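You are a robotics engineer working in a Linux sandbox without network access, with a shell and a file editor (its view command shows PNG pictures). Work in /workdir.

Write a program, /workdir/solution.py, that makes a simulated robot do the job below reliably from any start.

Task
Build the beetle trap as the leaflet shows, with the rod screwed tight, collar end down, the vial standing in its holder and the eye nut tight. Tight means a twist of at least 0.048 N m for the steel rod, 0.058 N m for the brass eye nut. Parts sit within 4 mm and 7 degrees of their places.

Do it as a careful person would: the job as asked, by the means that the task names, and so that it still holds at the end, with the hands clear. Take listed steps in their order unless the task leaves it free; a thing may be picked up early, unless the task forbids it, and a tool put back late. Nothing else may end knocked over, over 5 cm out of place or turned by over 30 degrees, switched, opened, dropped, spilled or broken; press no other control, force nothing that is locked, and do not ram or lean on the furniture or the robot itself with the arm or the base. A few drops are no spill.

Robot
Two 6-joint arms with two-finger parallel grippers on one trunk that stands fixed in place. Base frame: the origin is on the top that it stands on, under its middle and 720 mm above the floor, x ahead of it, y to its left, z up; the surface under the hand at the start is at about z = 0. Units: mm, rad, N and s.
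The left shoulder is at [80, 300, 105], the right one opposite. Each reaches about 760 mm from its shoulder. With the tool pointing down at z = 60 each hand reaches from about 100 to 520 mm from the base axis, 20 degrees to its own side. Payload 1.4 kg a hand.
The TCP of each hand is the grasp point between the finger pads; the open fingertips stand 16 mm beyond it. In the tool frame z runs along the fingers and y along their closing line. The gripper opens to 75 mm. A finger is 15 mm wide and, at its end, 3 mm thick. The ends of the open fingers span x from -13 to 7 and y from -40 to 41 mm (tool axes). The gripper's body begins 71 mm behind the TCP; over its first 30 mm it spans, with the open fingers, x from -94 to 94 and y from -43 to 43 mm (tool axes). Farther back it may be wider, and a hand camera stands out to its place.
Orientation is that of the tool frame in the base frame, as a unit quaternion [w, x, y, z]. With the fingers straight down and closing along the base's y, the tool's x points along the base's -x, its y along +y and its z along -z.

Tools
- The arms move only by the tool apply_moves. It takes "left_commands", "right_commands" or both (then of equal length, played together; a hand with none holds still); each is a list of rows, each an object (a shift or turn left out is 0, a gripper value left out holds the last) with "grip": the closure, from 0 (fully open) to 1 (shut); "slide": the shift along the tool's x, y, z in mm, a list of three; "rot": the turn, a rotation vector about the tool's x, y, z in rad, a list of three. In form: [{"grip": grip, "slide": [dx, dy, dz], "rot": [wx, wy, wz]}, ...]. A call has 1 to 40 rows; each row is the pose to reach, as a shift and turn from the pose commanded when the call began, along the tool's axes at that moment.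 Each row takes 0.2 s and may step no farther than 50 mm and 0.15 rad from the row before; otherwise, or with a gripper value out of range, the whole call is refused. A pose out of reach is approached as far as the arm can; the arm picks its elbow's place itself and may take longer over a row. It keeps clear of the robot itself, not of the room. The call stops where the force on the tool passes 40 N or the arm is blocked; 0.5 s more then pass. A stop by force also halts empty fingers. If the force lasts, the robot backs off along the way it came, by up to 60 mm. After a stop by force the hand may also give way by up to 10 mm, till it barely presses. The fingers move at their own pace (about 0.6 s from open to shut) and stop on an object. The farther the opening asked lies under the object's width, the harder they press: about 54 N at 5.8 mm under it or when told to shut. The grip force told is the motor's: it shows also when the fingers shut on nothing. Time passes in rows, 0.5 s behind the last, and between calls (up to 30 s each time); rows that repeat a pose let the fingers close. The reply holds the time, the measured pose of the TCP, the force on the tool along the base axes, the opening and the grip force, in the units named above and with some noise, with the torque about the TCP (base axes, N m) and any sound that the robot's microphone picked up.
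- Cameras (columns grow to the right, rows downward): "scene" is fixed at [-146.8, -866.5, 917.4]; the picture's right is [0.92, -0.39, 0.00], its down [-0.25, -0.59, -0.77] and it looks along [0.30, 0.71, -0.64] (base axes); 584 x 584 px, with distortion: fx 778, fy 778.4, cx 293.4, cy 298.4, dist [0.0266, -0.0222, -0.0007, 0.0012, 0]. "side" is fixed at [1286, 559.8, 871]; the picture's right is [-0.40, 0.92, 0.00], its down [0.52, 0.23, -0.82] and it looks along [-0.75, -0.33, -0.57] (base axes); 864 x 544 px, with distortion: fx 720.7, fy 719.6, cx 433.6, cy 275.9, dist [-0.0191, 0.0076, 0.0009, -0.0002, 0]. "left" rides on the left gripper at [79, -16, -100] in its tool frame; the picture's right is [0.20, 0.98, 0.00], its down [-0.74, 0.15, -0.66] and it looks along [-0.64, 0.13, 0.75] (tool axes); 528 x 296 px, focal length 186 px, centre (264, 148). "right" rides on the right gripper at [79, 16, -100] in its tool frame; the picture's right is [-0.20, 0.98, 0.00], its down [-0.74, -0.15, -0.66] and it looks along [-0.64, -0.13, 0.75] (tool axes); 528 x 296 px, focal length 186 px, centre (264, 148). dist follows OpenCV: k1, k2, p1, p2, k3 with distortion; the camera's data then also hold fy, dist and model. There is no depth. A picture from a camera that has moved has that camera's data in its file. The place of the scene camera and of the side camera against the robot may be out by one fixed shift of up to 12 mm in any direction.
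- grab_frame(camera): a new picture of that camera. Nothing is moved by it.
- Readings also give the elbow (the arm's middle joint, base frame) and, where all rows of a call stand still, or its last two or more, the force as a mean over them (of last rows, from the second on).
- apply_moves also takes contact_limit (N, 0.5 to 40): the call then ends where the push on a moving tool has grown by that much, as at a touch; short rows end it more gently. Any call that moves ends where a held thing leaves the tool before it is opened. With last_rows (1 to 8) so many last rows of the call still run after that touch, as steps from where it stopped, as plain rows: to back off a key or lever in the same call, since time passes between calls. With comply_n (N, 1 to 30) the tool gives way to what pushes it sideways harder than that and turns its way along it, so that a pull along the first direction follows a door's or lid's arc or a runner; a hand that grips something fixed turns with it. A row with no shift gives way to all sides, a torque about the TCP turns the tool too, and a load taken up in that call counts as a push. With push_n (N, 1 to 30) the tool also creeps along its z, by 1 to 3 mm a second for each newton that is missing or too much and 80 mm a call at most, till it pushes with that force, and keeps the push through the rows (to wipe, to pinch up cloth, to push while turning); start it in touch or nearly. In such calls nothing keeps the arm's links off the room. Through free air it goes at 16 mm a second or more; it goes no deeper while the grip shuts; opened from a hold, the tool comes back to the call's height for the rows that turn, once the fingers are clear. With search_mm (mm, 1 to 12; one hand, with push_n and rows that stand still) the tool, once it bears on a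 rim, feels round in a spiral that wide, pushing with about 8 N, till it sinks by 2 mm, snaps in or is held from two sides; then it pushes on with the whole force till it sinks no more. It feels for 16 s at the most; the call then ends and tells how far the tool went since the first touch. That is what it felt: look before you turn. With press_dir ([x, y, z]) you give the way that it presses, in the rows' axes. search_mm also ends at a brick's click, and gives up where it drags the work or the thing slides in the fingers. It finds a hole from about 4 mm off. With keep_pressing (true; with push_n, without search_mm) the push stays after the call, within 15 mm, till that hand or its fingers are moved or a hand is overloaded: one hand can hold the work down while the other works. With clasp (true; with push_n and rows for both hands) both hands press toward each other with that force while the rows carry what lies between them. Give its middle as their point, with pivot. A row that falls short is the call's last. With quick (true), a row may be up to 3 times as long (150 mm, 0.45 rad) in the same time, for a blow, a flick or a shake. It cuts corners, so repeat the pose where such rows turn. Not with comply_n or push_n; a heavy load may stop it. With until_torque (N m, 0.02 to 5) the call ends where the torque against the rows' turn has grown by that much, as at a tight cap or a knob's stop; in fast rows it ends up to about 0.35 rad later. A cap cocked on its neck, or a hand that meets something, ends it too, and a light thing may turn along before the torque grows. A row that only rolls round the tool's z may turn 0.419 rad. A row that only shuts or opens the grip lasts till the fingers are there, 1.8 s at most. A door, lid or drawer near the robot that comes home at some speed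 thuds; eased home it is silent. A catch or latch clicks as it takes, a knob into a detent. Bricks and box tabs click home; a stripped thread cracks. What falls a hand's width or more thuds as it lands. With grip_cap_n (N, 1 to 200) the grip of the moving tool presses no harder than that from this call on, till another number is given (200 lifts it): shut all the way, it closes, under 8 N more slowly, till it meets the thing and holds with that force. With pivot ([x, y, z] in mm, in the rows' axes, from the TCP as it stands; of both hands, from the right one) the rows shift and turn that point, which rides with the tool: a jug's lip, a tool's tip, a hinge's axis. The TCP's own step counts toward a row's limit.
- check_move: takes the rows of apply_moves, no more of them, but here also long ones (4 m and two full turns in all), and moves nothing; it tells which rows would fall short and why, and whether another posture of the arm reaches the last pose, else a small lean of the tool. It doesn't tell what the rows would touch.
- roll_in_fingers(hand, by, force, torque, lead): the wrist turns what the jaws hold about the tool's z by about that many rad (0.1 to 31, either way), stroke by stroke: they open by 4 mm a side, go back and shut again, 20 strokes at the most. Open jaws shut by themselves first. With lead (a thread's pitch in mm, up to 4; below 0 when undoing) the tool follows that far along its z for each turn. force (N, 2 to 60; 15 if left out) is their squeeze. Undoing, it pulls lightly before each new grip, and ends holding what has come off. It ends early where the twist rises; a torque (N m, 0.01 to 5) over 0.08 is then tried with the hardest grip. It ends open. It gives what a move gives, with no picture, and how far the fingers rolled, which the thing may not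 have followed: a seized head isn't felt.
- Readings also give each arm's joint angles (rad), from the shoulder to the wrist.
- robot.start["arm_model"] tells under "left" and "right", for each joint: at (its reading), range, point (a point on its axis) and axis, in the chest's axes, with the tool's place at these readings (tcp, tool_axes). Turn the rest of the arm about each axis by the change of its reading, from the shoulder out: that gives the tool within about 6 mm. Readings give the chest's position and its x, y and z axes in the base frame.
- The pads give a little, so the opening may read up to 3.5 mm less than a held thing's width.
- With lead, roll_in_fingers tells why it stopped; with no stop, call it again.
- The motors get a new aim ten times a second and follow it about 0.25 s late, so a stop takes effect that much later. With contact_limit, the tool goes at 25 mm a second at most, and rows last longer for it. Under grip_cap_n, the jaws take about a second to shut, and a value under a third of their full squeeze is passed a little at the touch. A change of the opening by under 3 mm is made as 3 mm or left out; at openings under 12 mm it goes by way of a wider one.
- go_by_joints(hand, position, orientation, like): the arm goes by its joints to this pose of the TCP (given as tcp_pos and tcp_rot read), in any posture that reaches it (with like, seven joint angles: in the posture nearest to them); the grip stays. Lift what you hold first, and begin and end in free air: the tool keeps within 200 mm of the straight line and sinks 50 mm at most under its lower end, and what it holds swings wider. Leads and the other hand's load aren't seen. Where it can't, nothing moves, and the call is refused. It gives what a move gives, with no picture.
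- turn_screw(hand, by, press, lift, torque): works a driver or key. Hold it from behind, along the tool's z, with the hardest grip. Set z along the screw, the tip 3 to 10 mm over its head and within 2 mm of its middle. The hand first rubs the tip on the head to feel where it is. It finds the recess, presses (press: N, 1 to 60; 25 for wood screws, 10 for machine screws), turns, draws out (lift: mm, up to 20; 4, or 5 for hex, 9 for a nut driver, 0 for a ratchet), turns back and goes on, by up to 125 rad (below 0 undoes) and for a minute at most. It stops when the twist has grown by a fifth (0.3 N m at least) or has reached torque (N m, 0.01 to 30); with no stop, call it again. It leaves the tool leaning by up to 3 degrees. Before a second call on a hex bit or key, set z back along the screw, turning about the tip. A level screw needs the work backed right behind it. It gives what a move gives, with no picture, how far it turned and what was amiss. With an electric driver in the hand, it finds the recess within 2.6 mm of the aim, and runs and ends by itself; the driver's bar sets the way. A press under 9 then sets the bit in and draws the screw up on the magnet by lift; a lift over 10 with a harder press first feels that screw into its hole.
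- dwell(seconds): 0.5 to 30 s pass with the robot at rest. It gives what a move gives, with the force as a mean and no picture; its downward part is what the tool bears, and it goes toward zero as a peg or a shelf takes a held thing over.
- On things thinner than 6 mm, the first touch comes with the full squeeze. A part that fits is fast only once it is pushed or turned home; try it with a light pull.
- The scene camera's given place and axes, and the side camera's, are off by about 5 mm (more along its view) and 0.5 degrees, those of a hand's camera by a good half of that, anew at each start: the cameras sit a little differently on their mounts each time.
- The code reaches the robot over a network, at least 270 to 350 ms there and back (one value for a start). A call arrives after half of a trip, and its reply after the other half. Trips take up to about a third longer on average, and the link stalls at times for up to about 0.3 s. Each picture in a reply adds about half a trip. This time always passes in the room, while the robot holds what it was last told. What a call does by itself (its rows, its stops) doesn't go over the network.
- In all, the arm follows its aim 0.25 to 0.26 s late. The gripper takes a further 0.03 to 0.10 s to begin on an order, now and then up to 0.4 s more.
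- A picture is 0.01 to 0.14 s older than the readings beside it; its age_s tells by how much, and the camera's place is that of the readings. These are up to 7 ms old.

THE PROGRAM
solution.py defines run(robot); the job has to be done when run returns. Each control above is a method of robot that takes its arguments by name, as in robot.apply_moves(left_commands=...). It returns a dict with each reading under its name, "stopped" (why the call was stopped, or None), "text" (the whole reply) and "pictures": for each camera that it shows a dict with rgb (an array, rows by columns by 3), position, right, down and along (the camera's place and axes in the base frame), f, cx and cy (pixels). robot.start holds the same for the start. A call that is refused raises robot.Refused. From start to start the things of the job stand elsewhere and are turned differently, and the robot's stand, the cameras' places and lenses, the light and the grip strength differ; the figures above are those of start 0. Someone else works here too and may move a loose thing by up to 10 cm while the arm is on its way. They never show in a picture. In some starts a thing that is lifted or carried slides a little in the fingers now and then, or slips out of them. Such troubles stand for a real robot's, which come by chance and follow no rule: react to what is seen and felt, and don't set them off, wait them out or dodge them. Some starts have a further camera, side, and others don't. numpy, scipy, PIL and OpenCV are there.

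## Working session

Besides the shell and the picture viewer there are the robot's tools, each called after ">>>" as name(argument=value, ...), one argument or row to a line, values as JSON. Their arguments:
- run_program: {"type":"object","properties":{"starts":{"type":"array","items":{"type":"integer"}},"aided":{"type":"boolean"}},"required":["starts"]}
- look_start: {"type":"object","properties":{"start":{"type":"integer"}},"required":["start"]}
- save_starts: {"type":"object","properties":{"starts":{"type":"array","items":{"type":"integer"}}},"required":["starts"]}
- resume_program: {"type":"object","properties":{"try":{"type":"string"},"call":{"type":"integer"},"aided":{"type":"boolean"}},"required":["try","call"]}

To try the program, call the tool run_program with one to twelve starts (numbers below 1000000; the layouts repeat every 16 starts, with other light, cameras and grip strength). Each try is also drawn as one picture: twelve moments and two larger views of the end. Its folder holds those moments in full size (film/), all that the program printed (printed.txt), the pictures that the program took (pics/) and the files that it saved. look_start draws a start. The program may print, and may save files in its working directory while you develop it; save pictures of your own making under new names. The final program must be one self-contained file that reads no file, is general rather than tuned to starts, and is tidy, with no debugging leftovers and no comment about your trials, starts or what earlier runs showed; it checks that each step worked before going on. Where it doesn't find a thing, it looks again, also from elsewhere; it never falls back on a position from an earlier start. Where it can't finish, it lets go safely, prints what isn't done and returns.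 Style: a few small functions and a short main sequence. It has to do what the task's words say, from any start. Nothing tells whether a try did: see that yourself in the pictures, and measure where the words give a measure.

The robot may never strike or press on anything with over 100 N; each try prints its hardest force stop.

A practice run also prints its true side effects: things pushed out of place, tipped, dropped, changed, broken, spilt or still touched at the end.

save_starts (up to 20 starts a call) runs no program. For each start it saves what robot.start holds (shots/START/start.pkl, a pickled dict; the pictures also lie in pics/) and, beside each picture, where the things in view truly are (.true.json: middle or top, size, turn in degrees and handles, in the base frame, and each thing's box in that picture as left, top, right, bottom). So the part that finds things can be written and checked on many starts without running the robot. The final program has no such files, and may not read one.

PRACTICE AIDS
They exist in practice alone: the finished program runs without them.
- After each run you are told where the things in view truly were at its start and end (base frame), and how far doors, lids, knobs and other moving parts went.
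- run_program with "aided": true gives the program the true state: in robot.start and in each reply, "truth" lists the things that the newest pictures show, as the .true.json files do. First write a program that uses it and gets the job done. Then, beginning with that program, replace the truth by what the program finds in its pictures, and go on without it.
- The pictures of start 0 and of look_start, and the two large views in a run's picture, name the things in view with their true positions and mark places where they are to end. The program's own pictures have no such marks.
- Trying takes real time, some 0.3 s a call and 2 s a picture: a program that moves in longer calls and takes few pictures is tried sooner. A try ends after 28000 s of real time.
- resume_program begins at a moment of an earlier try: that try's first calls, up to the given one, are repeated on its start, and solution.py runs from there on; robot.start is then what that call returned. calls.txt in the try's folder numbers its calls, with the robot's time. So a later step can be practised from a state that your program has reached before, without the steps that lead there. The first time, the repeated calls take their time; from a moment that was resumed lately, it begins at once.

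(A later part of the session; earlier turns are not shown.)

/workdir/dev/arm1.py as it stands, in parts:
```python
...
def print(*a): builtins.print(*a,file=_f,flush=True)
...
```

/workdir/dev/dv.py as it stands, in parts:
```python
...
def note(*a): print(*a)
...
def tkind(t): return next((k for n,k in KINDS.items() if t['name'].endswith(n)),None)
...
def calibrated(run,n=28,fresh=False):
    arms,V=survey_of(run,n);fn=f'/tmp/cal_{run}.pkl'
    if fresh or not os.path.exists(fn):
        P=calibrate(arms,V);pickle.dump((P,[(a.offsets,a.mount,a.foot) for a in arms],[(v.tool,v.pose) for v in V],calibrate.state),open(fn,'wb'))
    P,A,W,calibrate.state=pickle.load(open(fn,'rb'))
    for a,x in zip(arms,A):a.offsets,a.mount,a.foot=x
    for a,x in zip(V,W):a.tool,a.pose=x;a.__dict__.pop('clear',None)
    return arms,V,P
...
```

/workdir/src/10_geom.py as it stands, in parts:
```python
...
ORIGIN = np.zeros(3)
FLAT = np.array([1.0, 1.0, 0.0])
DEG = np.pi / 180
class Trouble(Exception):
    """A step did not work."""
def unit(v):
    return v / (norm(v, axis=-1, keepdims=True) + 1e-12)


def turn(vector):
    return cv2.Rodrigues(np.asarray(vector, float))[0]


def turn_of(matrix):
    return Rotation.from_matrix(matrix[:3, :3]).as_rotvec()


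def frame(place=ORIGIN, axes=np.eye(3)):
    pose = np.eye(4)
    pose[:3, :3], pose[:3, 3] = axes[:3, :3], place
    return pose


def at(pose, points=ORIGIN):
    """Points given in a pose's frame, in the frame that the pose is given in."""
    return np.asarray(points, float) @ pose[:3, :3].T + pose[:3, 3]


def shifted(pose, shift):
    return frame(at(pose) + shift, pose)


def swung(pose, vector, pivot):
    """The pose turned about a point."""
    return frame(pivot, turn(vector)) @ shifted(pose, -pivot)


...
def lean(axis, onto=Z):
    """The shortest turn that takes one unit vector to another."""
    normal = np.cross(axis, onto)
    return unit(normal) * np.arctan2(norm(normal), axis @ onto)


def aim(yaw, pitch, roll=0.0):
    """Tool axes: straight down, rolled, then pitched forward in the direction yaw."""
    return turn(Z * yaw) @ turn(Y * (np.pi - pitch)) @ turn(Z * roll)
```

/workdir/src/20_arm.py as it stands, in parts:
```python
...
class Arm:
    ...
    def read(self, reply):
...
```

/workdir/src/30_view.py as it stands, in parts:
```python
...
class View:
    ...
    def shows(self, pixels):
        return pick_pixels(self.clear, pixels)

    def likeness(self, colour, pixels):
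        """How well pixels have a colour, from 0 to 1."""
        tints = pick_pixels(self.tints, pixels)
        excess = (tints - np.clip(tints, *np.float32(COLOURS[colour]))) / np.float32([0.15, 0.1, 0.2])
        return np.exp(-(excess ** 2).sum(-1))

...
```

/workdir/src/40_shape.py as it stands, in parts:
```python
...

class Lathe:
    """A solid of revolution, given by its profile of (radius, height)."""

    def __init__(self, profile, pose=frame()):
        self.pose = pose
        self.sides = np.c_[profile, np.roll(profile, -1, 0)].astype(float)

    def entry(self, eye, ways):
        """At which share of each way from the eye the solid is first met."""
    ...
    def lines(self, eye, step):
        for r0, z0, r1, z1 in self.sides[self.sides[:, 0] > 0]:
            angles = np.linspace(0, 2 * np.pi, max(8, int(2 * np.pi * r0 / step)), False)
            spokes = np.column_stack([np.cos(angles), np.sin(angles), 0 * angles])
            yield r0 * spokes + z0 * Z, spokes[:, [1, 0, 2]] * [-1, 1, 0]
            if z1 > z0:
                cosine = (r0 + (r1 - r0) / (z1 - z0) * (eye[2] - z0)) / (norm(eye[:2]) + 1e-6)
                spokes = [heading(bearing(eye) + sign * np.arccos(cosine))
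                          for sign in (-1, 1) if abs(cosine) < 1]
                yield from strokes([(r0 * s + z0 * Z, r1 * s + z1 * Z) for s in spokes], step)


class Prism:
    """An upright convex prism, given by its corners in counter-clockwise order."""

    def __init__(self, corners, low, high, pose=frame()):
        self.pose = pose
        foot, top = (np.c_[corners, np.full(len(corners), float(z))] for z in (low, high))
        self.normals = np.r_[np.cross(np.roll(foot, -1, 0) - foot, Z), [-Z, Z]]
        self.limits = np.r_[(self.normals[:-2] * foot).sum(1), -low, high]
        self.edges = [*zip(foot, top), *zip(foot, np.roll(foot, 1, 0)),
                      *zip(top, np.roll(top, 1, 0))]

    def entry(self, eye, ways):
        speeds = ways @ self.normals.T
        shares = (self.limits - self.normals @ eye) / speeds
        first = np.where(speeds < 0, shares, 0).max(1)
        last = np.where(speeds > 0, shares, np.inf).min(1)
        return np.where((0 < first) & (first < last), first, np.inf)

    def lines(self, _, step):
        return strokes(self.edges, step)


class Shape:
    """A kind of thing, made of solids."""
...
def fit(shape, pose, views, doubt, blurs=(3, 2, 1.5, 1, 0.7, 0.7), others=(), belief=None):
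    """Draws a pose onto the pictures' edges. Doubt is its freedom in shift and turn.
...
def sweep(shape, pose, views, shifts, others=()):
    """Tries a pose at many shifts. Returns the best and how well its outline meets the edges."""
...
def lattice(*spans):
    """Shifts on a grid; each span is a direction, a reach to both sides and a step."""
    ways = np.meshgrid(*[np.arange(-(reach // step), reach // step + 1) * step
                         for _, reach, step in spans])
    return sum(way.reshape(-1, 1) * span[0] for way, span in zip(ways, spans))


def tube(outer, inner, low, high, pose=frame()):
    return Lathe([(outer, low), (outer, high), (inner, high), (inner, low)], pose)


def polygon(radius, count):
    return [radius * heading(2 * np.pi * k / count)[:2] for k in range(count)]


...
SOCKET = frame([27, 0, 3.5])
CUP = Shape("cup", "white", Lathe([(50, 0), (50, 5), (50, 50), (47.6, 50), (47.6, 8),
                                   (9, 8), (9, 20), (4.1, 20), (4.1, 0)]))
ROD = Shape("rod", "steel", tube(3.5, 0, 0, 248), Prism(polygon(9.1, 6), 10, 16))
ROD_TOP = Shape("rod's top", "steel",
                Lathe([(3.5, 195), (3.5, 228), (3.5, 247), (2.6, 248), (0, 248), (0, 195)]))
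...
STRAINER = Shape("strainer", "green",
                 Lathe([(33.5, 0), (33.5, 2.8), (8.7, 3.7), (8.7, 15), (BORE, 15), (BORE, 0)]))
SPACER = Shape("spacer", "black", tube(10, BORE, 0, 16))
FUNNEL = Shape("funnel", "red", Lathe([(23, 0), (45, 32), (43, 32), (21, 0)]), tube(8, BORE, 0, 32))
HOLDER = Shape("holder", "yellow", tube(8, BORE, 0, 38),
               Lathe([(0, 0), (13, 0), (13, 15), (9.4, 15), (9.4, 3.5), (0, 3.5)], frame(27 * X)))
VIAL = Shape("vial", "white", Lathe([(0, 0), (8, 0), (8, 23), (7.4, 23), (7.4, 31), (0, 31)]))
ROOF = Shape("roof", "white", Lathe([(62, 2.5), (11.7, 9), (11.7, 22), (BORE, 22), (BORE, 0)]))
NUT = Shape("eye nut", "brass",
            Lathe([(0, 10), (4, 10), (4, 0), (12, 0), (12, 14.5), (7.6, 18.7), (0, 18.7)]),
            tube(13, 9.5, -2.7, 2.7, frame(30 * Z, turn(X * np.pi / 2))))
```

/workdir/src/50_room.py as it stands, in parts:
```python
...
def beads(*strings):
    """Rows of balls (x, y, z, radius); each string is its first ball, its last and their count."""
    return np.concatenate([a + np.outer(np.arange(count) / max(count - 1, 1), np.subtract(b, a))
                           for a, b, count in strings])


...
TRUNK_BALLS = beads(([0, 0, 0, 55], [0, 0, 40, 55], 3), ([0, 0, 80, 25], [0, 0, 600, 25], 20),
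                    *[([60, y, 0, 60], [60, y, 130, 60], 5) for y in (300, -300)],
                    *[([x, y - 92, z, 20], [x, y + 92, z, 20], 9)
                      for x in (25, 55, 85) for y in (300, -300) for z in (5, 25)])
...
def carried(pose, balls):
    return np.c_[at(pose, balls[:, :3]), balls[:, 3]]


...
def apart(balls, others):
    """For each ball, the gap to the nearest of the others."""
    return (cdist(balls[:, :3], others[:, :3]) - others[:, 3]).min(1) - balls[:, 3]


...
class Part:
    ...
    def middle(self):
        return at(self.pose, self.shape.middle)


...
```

View /workdir/pics/a.png

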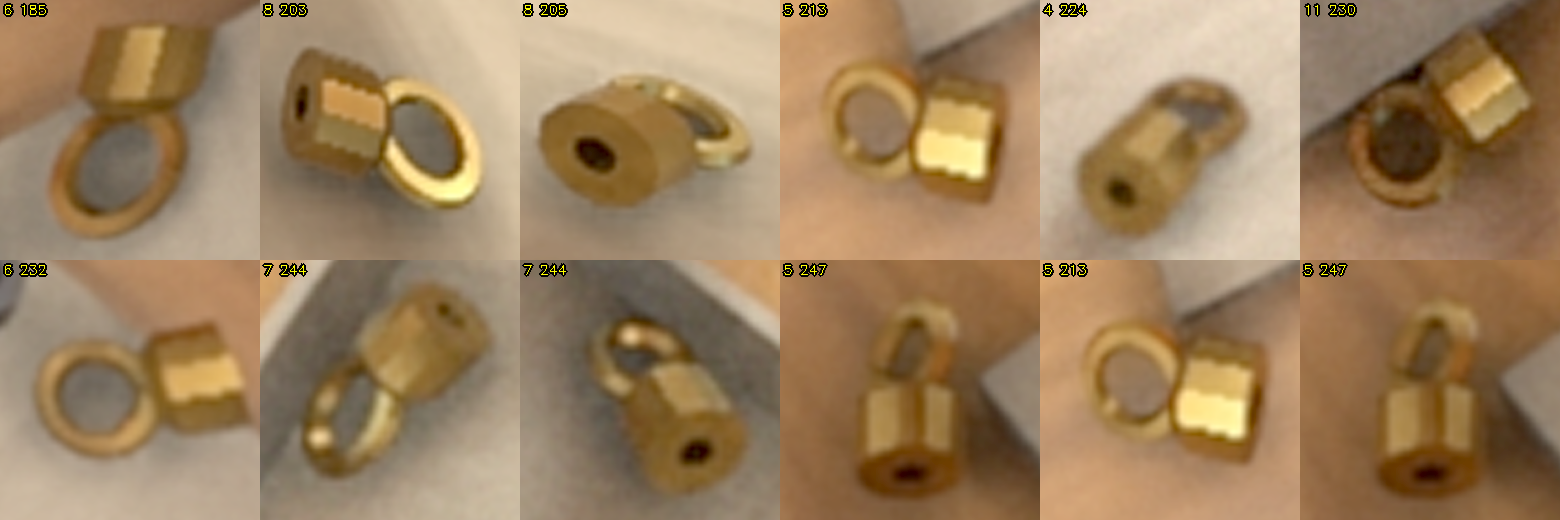

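```bash
cd /workdir && python3 - <<'E'
s=open('src/40_shape.py').read()
s=s.replace('''class Prism:''','''class Torus(Lathe):
    def __init__(self, radius, wire, pose):
        super().__init__(np.add(polygon(wire - 0.1, 6), (radius, 0)), pose)
        self.radius, self.wire = radius, wire

    def lines(self, eye, step):
        points, tangents = circle(self.radius, 0, step)
        sideways = self.wire * unit(np.cross(tangents, points - eye))
        return (points + sideways, tangents), (points - sideways, tangents)


class Prism:''')
s=s.replace('''class Lathe:''','''def circle(radius, height, step):
    angles = np.linspace(0, 2 * np.pi, max(8, int(2 * np.pi * radius / step)), False)
    spokes = np.column_stack([np.cos(angles), np.sin(angles), 0 * angles])
    return radius * spokes + height * Z, spokes[:, [1, 0, 2]] * [-1, 1, 0]


class Lathe:''',1)
a=s.index("            angles = np.linspace(0, 2 * np.pi, max(8, int(2 * np.pi * r0");b=s.index("            if z1 > z0:")
s=s[:a]+"            yield circle(r0, z0, step)\n"+s[b:]
a=s.index("NUT = Shape")
s=s[:a]+'''NUT = Shape("eye nut", "brass", Torus(11.3, 2.2, frame(29.5 * Z, turn(X * np.pi / 2))),
            Lathe([(0, 10), (3.6, 10), (3.6, 0), (12, 0), (12, 14.5), (7.6, 18.7), (0, 18.7)]))
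BOARD = Shape("board", "grey", block(-155, 155, 120, 0, 8), block(149, 155, 120, 8, 30))
LEAFLET = Shape("leaflet", "white", block(0, 3, 210, 0, 304, frame(ORIGIN, turn(Y * 30 * DEG))))
'''
s=s.replace('''def polygon(''','''def block(near, far, half, low, high, pose=frame()):
    return Prism([(near, -half), (far, -half), (far, half), (near, half)], low, high, pose)


def polygon(''')
s=s.replace('CUP = Shape("cup", "white"','CUP = Shape("cup", "pale"').replace('"steel"','"pale"')
open('src/40_shape.py','w').write(s)
E
cat > src/60_find.py <<'E'
# ---------------------------------------------------------------- finding things

CELL = 3
CELLS = np.pad(np.dstack(np.mgrid[0:690:CELL, -750:750:CELL]), [(0, 0), (0, 0), (0, 1)]) * 1.0
PATCHES = {  # the radius of the patch of a thing's colour, and the heights that it may be at
    BOARD: (110, 8), CUP: (45, 40), FUNNEL: (40, 32), STRAINER: (32, 4), HOLDER: (18, 11),
    SPACER: (9, 11), VIAL: (7, 9, 28), ROOF: (56, 6), NUT: (13, 12)}
LYING = {SPACER: [(90, 0)], VIAL: [(90, 0)], NUT: [(107, 0), (92, 60), (92, 120)]}


class Table:
    """What is known of the things on the table."""

    def __init__(self):
        self.boards, self.parts, self.fixtures = [], [], TRUNK_BALLS

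    def ground(self, points):
        """The height of the table or board under points."""
        height = np.zeros(points.shape[:-1])
        for board in self.boards:
            height[(abs(at(inv(board), points[..., :3])[..., :2]) < [156, 121]).all(-1)] = 8
        return height

    def rested(self, shape, pose):
        skin = at(pose, shape.skin)
        return shifted(pose, (self.ground(skin) - skin[:, 2]).max() * Z)

    def sights(self, but=None):
        return [(part.shape, part.pose) for part in self.parts if part is not but]


def patches(table, shape, views):
    """The places where the pictures agree on a patch of a thing's colour, the clearest first."""
    radius, *heights = PATCHES[shape]
    ground, contrasts = table.ground(CELLS)[..., None], []
    for height in heights:
        points = CELLS + (ground + height) * Z
        votes, voters = np.zeros((2, *CELLS.shape[:2]))
        for view in views:
            pixels = view.pixels(points)
            weight = view.shows(pixels) * (1.2 - norm(points - at(view.pose), axis=2) / 500)
            seen = weight > 0
            votes[seen] += weight[seen] ** 2 * view.likeness(shape.colour, pixels[seen])
            voters[seen] += weight[seen] ** 2
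        near, wide = (cv2.GaussianBlur(votes / (voters + 0.1), (0, 0), k * radius / CELL)
                      for k in (0.5, 1.3))
        contrasts.append(near - wide)
    contrast = np.max(contrasts, 0)
    peaks = (contrast == ndimage.maximum_filter(contrast, 2 * radius // CELL + 1)) & (contrast > 0.08)
    return sorted(zip(contrast[peaks], CELLS[peaks]), key=lambda patch: -patch[0])


def attitudes(table, shape, place):
    """The ways in which a thing may rest at a place."""
    round_it = circle(shape.skin[:, 0].max(), 0, 3)[0]
    uphill = (table.ground(place + round_it) - 4) @ round_it
    tilts = [unit(np.cross(uphill, Z)) * k * DEG for k in (0, 8, 16)[:3 if norm(uphill) > 1 else 1]]
    spins = range(0, 360, 30 if shape in (HOLDER, NUT) else 360)
    return ([turn(tilt) @ turn(Z * spin * DEG) for tilt in tilts for spin in spins]
            + [turn(Z * yaw * DEG) @ turn(X * tilt * DEG) @ turn(Z * spin * DEG)
               for tilt, spin in LYING.get(shape, ()) for yaw in range(0, 360, 24)])


def views_of(point, views, count):
    """The pictures that show a point best."""
    def size(view):
        shown = view.shows(view.pixels(point + lattice((X, 12, 12), (Y, 12, 12)))).mean()
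        return shown ** 2 / norm(point - at(view.pose))
    return [view for view in sorted(views, key=size)[-count:] if size(view) > 0.001]


def best(pairs):
    return max(pairs, key=lambda pair: pair[1])


def examine(table, shape, place, views):
    """The pose of a thing near a place that suits the pictures best, and how well it does."""
    views = views_of(place + shape.middle[2] * Z, views, 4)
    reach = np.clip(PATCHES[shape][0], 15, 30)
    shifts, trials = lattice((X, reach, 1.5), (Y, reach, 1.5)), []
    for axes in attitudes(table, shape, place):
        pose = table.rested(shape, frame(place - axes @ shape.middle, axes))
        trials.append(sweep(shape, pose, views, shifts))
    shifts = lattice((X, 6, 1.2), (Y, 6, 1.2), (Z, 8, 1.6))
    poses = [sweep(shape, pose, views, shifts)[0]
             for pose, _ in sorted(trials, key=lambda trial: -trial[1])[:4]]
    return best(fit(shape, pose, views, [3, 3, 2, 0.1, 0.1, 0.2]) for pose in poses)


def find(table, shape, views, count=1):
    """The likeliest poses of things of a kind that aren't known yet."""
    found = []
    for contrast, place in patches(table, shape, views):
        taken = [table.fixtures] + [[[*part.middle, PATCHES.get(part.shape, [0])[0]]]
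                                    for part in table.parts]
        if apart(np.array([[*place[:2], 15, 0]]), np.concatenate(taken))[0] > 2:
            pose, score = examine(table, shape, place, views)
            note('  cand', shape.name, place[:2], round(contrast, 2), round(score, 2))  #D
            found.append((pose, score + contrast))
        if len(found) > count + 3 or sum(score > 0.95 for _, score in found) == count:
            break
    return sorted(found, key=lambda pair: -pair[1])[:count]


def trace(shape, pose, views, reach, yaws=(0,)):
    """Fits a long or wide thing that lies level near a pose."""
    views = sorted(views, key=lambda view: norm(at(view.pose) - at(pose, shape.middle)))[:12]
    shifts = lattice((X, reach, 2.5), (Y, reach, 2.5))
    pose = best(sweep(shape, swung(pose, Z * yaw, at(pose, shape.middle)), views, shifts)
                for yaw in yaws)[0]
    return fit(shape, pose, views, [3, 3, 0.3, 0.002, 0.002, 0.03])


def map_furniture(table, views):
    places = [place for _, place in patches(table, BOARD, views)]
    note(places)  #D
    for place in sorted(places[:2], key=lambda place: place[1]):
        board, score = trace(BOARD, frame(place), views, 70)
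        note('board', at(board), turn_of(board) / DEG, score)  #D
        table.boards.append(board)
        rail = beads(([152, -118, 25, 6], [152, 118, 25, 6], 30))
        table.fixtures = np.r_[table.fixtures, carried(board, rail)]
    between = np.mean([at(board, 155 * X) for board in table.boards], 0)
    leaflet, score = trace(LEAFLET, frame(between), views, 40)
    note('leaflet', at(leaflet), turn_of(leaflet) / DEG, score)  #D
    sheet = beads(*[([12, -202, z, 14], [12, 202, z, 14], 20) for z in range(10, 300, 22)])
    table.fixtures = np.r_[table.fixtures, carried(leaflet @ LEAFLET.solids[0].pose, sheet)]
E
cat > dev/find0.py <<'E'
from dv import *
I=[];lab=[]
for s in map(int,sys.argv[1:]):
    arms,V,P=calibrated(f'007_start{s}');t0=time.time();T={}
    for v in V:
        for t in v.truth:T[t['name'],tuple(t['centre'])]=t
    T=list(T.values());table=Table();print('START',s,[t['centre'] for t in T if 'board' in t['name']]);map_furniture(table,V)
    for k,n in((FUNNEL,3),(ROOF,1),(STRAINER,1),(CUP,1),(HOLDER,1),(SPACER,3),(VIAL,1),(NUT,1)):
        for p,sc in find(table,k,V,n):
            part=Part(k,p);table.parts.append(part);t=min([t for t in T if tkind(t) is k],key=lambda t:norm(part.middle-t['centre']))
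            print(k.name,part.middle-t['centre'],'tilt',round(norm(lean(p[:3,2]))/DEG),t['tilt'],round(sc,2))
    print('time',time.time()-t0)
E
./py dev/find0.py 0 5
```

```text
START 0 [[365.0, 360.0, 15.0], [365.0, -130.0, 15.0]]
[array([ 312., -141.,    0.]), array([276., 330.,   0.]), array([462., 411.,   0.]), array([0., 3., 0.])]
board [ 365.28 -130.54   -0.55] [0.02 0.08 0.07] 0.6669725246395212
board [340.01 360.75  -0.16] [ 0.03  0.06 -0.02] 0.46488396209983307
leaflet [519.91 114.64   0.84] [-0.02 -0.03  0.14] 0.8340061147236351
  cand funnel [411. 528.] 0.52 0.72
  cand funnel [186. 375.] 0.52 0.71
  cand funnel [369. 360.] 0.52 0.72
funnel [-1.42  0.38  1.39] tilt 1 0 1.24
funnel [-1.24 -1.23  3.25] tilt 1 0 1.24
funnel [-0.76 -1.43  2.52] tilt 13 13 1.23
  cand roof [414. -45.] 0.42 0.83
roof [ 0.19 -0.23  0.56] tilt 0 0 1.26
  cand strainer [ 420. -285.] 0.55 0.72
strainer [ 1.11 -0.36 -1.12] tilt 6 7 1.27
  cand cup [327.  99.] 0.39 0.63
cup [-0.08 -0.63  0.32] tilt 1 0 1.02
  cand holder [210. 108.] 0.4 0.81
holder [-0.24  0.19  0.45] tilt 0 0 1.21
  cand spacer [90. 36.] 0.42 0.82
  cand spacer [ 312. -285.] 0.39 0.82
  cand spacer [ 162. -111.] 0.38 0.69
spacer [-0.44 -0.24  0.45] tilt 0 0 1.24
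spacer [ 1.31 -0.91 -2.29] tilt 1 0 1.21
spacer [ 0.12 -0.86 -0.1 ] tilt 1 0 1.08
  cand vial [ 294. -195.] 0.38 0.78
vial [ 0.71 -0.86 -0.81] tilt 0 0 1.17
  cand eye nut [ 549. -141.] 0.24 0.44
  cand eye nut [ 237. -444.] 0.24 0.27
  cand eye nut [ 294. -441.] 0.21 0.25
  cand eye nut [  57. -462.] 0.19 0.3
  cand eye nut [  93. -441.] 0.18 0.24
eye nut [ 3.9  -2.67 -1.36] tilt 106 107 0.68
time 8.007242202758789
START 5 [[365.0, 310.0, 15.0], [365.0, -180.0, 15.0]]
[array([ 297., -186.,    0.]), array([300., 318.,   0.]), array([0., 9., 0.]), array([  21., -267.,    0.])]
board [ 364.93 -179.74   -0.08] [-0.05  0.14 -0.04] 0.6722132954368343
board [365.29 310.97  -0.48] [-0.03  0.11 -0.07] 0.7129787940218294
leaflet [519.46  65.24   1.05] [-0.07 -0.02  0.08] 0.7566596864685945
  cand funnel [342. 471.] 0.52 0.62
  cand funnel [414. 300.] 0.52 0.61
  cand funnel [192. 369.] 0.5 0.66
funnel [ 0.51 -0.07  2.15] tilt 15 15 1.16
funnel [ 0.13 -0.89  1.11] tilt 1 0 1.14
funnel [-0.37  0.05  2.06] tilt 1 0 1.13
  cand roof [ 429. -132.] 0.39 0.8
roof [-0.35  0.23  1.36] tilt 0 0 1.19
  cand strainer [240. 114.] 0.57 0.62
strainer [ 0.9   1.3  -0.02] tilt 0 0 1.18
  cand cup [462. 360.] 0.38 0.13
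  cand cup [390.  60.] 0.31 0.49
  cand cup [ 465. -258.] 0.3 0.1
  cand cup [282. 354.] 0.3 0.09
  cand cup [261. 234.] 0.29 0.13
cup [0.73 1.16 0.86] tilt 0 0 0.79
  cand holder [ 339. -291.] 0.34 0.52
holder [5.85 4.39 0.65] tilt 3 0 0.86
  cand spacer [ 147. -348.] 0.47 0.68
  cand spacer [ 195. -228.] 0.41 0.6
  cand spacer [ 246. -297.] 0.31 0.69
spacer [-0.56 -0.6   1.  ] tilt 1 0 1.16
spacer [-0.18  0.46  0.9 ] tilt 92 90 1.01
spacer [ 0.07 -0.59  0.74] tilt 2 0 1.0
  cand vial [ 258. -333.] 0.5 0.68
vial [0.3  0.86 1.83] tilt 2 0 1.18
  cand eye nut [192. -63.] 0.44 0.55
eye nut [ 0.28 -0.79  0.62] tilt 88 90 0.99
time 7.442673683166504
```

```bash
cd /workdir && python3 - <<'E'
s=open('src/60_find.py').read()
s=s.replace("reach = np.clip(PATCHES[shape][0], 15, 30)","reach = min(PATCHES[shape][0] + 9, 30)")
a=s.index("def trace")
s=s[:a]+'''def trace(shape, pose, views, reach):
    """Fits a wide thing that stands level near a pose."""
    views = sorted(views, key=lambda view: norm(at(view.pose) - at(pose, shape.middle)))[:12]
    pose = sweep(shape, pose, views, lattice((X, reach, 3), (Y, reach, 3)))[0]
    return fit(shape, pose, views, [3, 3, 0.3, 0.002, 0.002, 0.03])


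def map_furniture(table, views):
    """Enters the two boards and the leaflet that stands between their far ends."""
    for _, place in patches(table, BOARD, views):
        if len(table.boards) < 2 and not table.ground(place):
            board, score = trace(BOARD, frame(place), views, 120)
            note('board', at(board), turn_of(board) / DEG, score)  #D
            if score > 0.45:
                table.boards.append(board)
    if len(table.boards) < 2:
        raise Trouble("the boards are not to be seen")
    between = np.mean([at(board, 155 * X) for board in table.boards], 0)
    leaflet = trace(LEAFLET, frame(between), views, 60)[0] @ LEAFLET.solids[0].pose
    note('leaflet', at(leaflet))  #D
    sheet = beads(*[([12, -202, z, 14], [12, 202, z, 14], 20) for z in range(10, 300, 22)])
    rails = [carried(board, beads(([152, -118, 25, 6], [152, 118, 25, 6], 30)))
             for board in table.boards]
    table.fixtures = np.concatenate([table.fixtures, carried(leaflet, sheet), *rails])


def find_rod(views, near, reach):
    """The lying rod: first its line, then where its ends are and which has the collar."""
    views, trials = views_of(near, views, 8), []
    for yaw in range(-12, 13, 2):
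        pose = frame(near * FLAT + 15 * Z, aim(yaw * DEG, 90 * DEG)) @ frame(-ROD.middle)
        trials.append(sweep(ROD, pose, views, lattice((X, reach, 50), (Y, reach, 1.2), (Z, 9, 3))))
    pose, score = fit(ROD, best(trials)[0], views, [0.1, 2, 2, 0.01, 0.03, 0.03])
    shifts = lattice((pose[:3, 2], 120, 1))
    pose = best(sweep(ROD_ENDS, swung(pose, Z * flip, at(pose, ROD.middle))
                      @ frame(ORIGIN, turn(Z * spin * DEG)), views, shifts)
                for flip in (0, np.pi) for spin in (0, 15, 30, 45))[0]
    pose, ends = fit(ROD_ENDS, pose, views, [2, 1, 1, 0.2, 0.005, 0.005])
    return pose, (score + ends) / 2
'''
open('src/60_find.py','w').write(s)
s=open('src/40_shape.py').read()
s=s.replace('ROD_TOP =','''ROD_ENDS = Shape("rod's ends", "pale", tube(3.5, 0, 0, 22), tube(3.5, 0, 228, 248), ROD.solids[1])
ROD_TOP =''')
open('src/40_shape.py','w').write(s)
E
cat > dev/find0.py <<'E'
import dv
from dv import *
dv.note=lambda *a:0
E={}
for s in map(int,sys.argv[1:]):
    arms,V,P=calibrated(f'007_start{s}');t0=time.time();T={}
    for v in V:
        for t in v.truth:T[t['name'],tuple(t['centre'])]=t
    T=list(T.values());table=Table();map_furniture(table,V);out=[f'START {s} boards {max(min(norm((at(b)-t["centre"])[:2]) for t in T if "board" in t["name"]) for b in table.boards):.1f}']
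    for k,n in((FUNNEL,3),(ROOF,1),(STRAINER,1),(CUP,1),(HOLDER,1),(SPACER,3),(VIAL,1),(NUT,1),(ROD,1)):
        for p,sc in find(table,k,V,n) if k is not ROD else [find_rod(V,at(max(table.boards,key=lambda b:b[1,3]))-Y*60,100)]:
            part=Part(k,p);table.parts.append(part);t=min([t for t in T if tkind(t) is k],key=lambda t:norm(part.middle-t['centre']));e=part.middle-t['centre'];a=norm(lean(p[:3,2]))/DEG-t['tilt']
            E.setdefault(k.name,[]).append([*e,a,sc])
            if norm(e)>3.5 or abs(a)>3.5 or sc<(.9 if k is not ROD else .5) or (k is ROD and p[0,2]<0):out.append(f'{k.name} {e} {a:.0f} {sc:.2f}')
    print(*out,sep=' | ')
for k,e in E.items():print(k,np.median(e,0))
E
./py dev/find0.py 0 1 2 3 4 5 > /tmp/o1 & ./py dev/find0.py 6 7 8 9 10 11 > /tmp/o2; wait; cat /tmp/o1 /tmp/o2
```

```text
START 0 boards 0.9 | funnel [-1.24 -1.23  3.25] 1 1.24 | eye nut [22.19  7.53  0.41] -14 0.64
START 1 boards 0.3
START 2 boards 1.9 | funnel [-2.37 -3.21  2.41] 1 1.21 | holder [ 3.3  -0.12 -2.18] 0 1.30 | spacer [ 2.09 -1.15 -2.95] 1 1.31
START 3 boards 1.0 | cup [ 1.94  1.56 -0.57] 1 0.86 | spacer [232.37  -6.91  -3.43] 91 0.88 | eye nut [ 0.04 -4.81  0.4 ] 2 0.86
START 4 boards 1.6 | funnel [-1.73 -4.05  0.82] 1 1.08 | cup [ 0.48 -1.7  -0.27] 1 0.87 | vial [219.76 660.39  -8.42] 98 0.76
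START 5 boards 1.0 | cup [0.73 1.16 0.86] 0 0.79 | holder [5.85 4.39 0.65] 3 0.86
funnel [-0.46 -1.13  1.9   0.87  1.15]
roof [-0.32 -0.19  0.41  0.3   1.27]
strainer [ 0.71 -0.   -0.8   1.08  1.25]
cup [ 0.61 -0.21 -0.15  0.54  0.93]
holder [ 1.39  0.03 -0.89  0.57  1.19]
spacer [ 0.14 -0.72 -0.81  1.08  1.15]
vial [ 0.5  -0.48 -0.52  1.8   1.19]
eye nut [ 0.23 -0.92  0.04  0.83  1.01]
rod [ 1.09  0.34 -0.82  0.26  0.62]
START 6 boards 0.8 | cup [1.01 0.09 0.75] 0 0.87 | spacer [ 0.16 -0.19 -0.86] 4 1.03 | rod [ 1.7   1.15 -0.91] 0 0.47
START 7 boards 2.2 | strainer [ 1.51  0.29 -3.4 ] 2 1.07 | spacer [ 3.12 -1.73 -2.27] 3 1.16 | spacer [ 2.44 -2.04 -2.55] 2 1.08 | eye nut [ 3.24 -1.01 -1.26] -0 1.10
START 8 boards 0.8 | vial [-0.21  0.22  0.87] 4 1.24
START 9 boards 1.8 | roof [ 21.74 495.07  -9.63] 0 0.66 | strainer [0.84 3.76 2.05] 1 1.29 | holder [1.75 0.56 3.12] 0 0.81 | spacer [1.9  2.12 3.04] 1 1.20 | spacer [ 7.31 -0.67 -4.61] 1 1.05 | eye nut [-0.14  2.99  2.97] 0 0.99
START 10 boards 0.6 | cup [1.17 0.53 1.66] 0 0.75 | spacer [ 0.11 -0.24 -0.43] 4 1.09
START 11 boards 1.6 | eye nut [ 1.92 -2.99 -0.23] 0 1.02
funnel [0.33 0.15 1.01 0.82 1.04]
roof [0.37 0.05 1.07 0.53 1.23]
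strainer [0.57 0.32 0.32 1.72 1.15]
cup [1.39 0.31 0.45 0.46 0.94]
holder [ 1.   -0.5   1.09  0.5   1.11]
spacer [ 0.92 -0.44 -0.67  1.4   1.13]
vial [0.49 0.07 0.36 1.43 1.14]
eye nut [ 0.1  -0.45  0.02  0.37  1.02]
rod [ 1.71  0.6  -0.79  0.03  0.56]
```

```bash
cd /workdir && ls && ls src dev runs && wc -l src/* dev/*.py && cat mk py
```

```text
__pycache__
dev
mk
pics
py
runs
shots
solution.py
src
start0
tab.py
dev:
arm0.py
arm1.py
ba0.py
base0.py
drift.py
dry.py
dv.py
e10.py
e11.py
e12.py
e13.py
e2.py
e3.py
e4.py
e5.py
e6.py
e7.py
e8.py
e9.py
eng0.py
find0.py
hook.py
kin.py
lib.py
pics.py
ut.py

runs:
002_start9
003_start0
004_start0
004_start12
004_start13
005_start14
007_start0
007_start1
007_start10
007_start11
007_start2
007_start3
007_start4
007_start5
007_start6
007_start7
007_start8
007_start9
008_start1
009_start1
010_start1
011_start1
012_start1
013_start1
014_start1
015_start1
016_start1
017_start1
018_start1
019_start1
020_start1

src:
10_geom.py
20_arm.py
30_view.py
35_calib.py
40_shape.py
50_room.py
60_find.py
70_hand.py
   105 src/10_geom.py
   197 src/20_arm.py
   107 src/30_view.py
   106 src/35_calib.py
   203 src/40_shape.py
   178 src/50_room.py
   143 src/60_find.py
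    44 src/70_hand.py
    16 dev/arm0.py
    52 dev/arm1.py
   110 dev/ba0.py
    31 dev/base0.py
    10 dev/drift.py
    29 dev/dry.py
    92 dev/dv.py
    42 dev/e10.py
    58 dev/e11.py
    32 dev/e12.py
    13 dev/e13.py
    31 dev/e2.py
    32 dev/e3.py
    16 dev/e4.py
    43 dev/e5.py
    48 dev/e6.py
    58 dev/e7.py
    13 dev/e8.py
    27 dev/e9.py
   102 dev/eng0.py
    16 dev/find0.py
    53 dev/hook.py
    37 dev/kin.py
    46 dev/lib.py
     5 dev/pics.py
    19 dev/ut.py
  2114 total
#!/bin/bash
# mk [experiment.py] [try call]
cd /workdir
{ for f in src/*.py; do cat $f; echo; echo; done; [ -n "$1" ] && [ "$1" != - ] && cat dev/lib.py dev/$1; echo; if [ -n "$2" ]; then echo "REPLAY=('$2',$3)"; else echo REPLAY=None; fi; cat dev/hook.py; } > solution.py
python3 -m py_compile solution.py
#!/bin/bash
OMP_NUM_THREADS=1 OPENBLAS_NUM_THREADS=1 PYTHONPATH=/workdir/dev:$PYTHONPATH exec python3 "$@"
```

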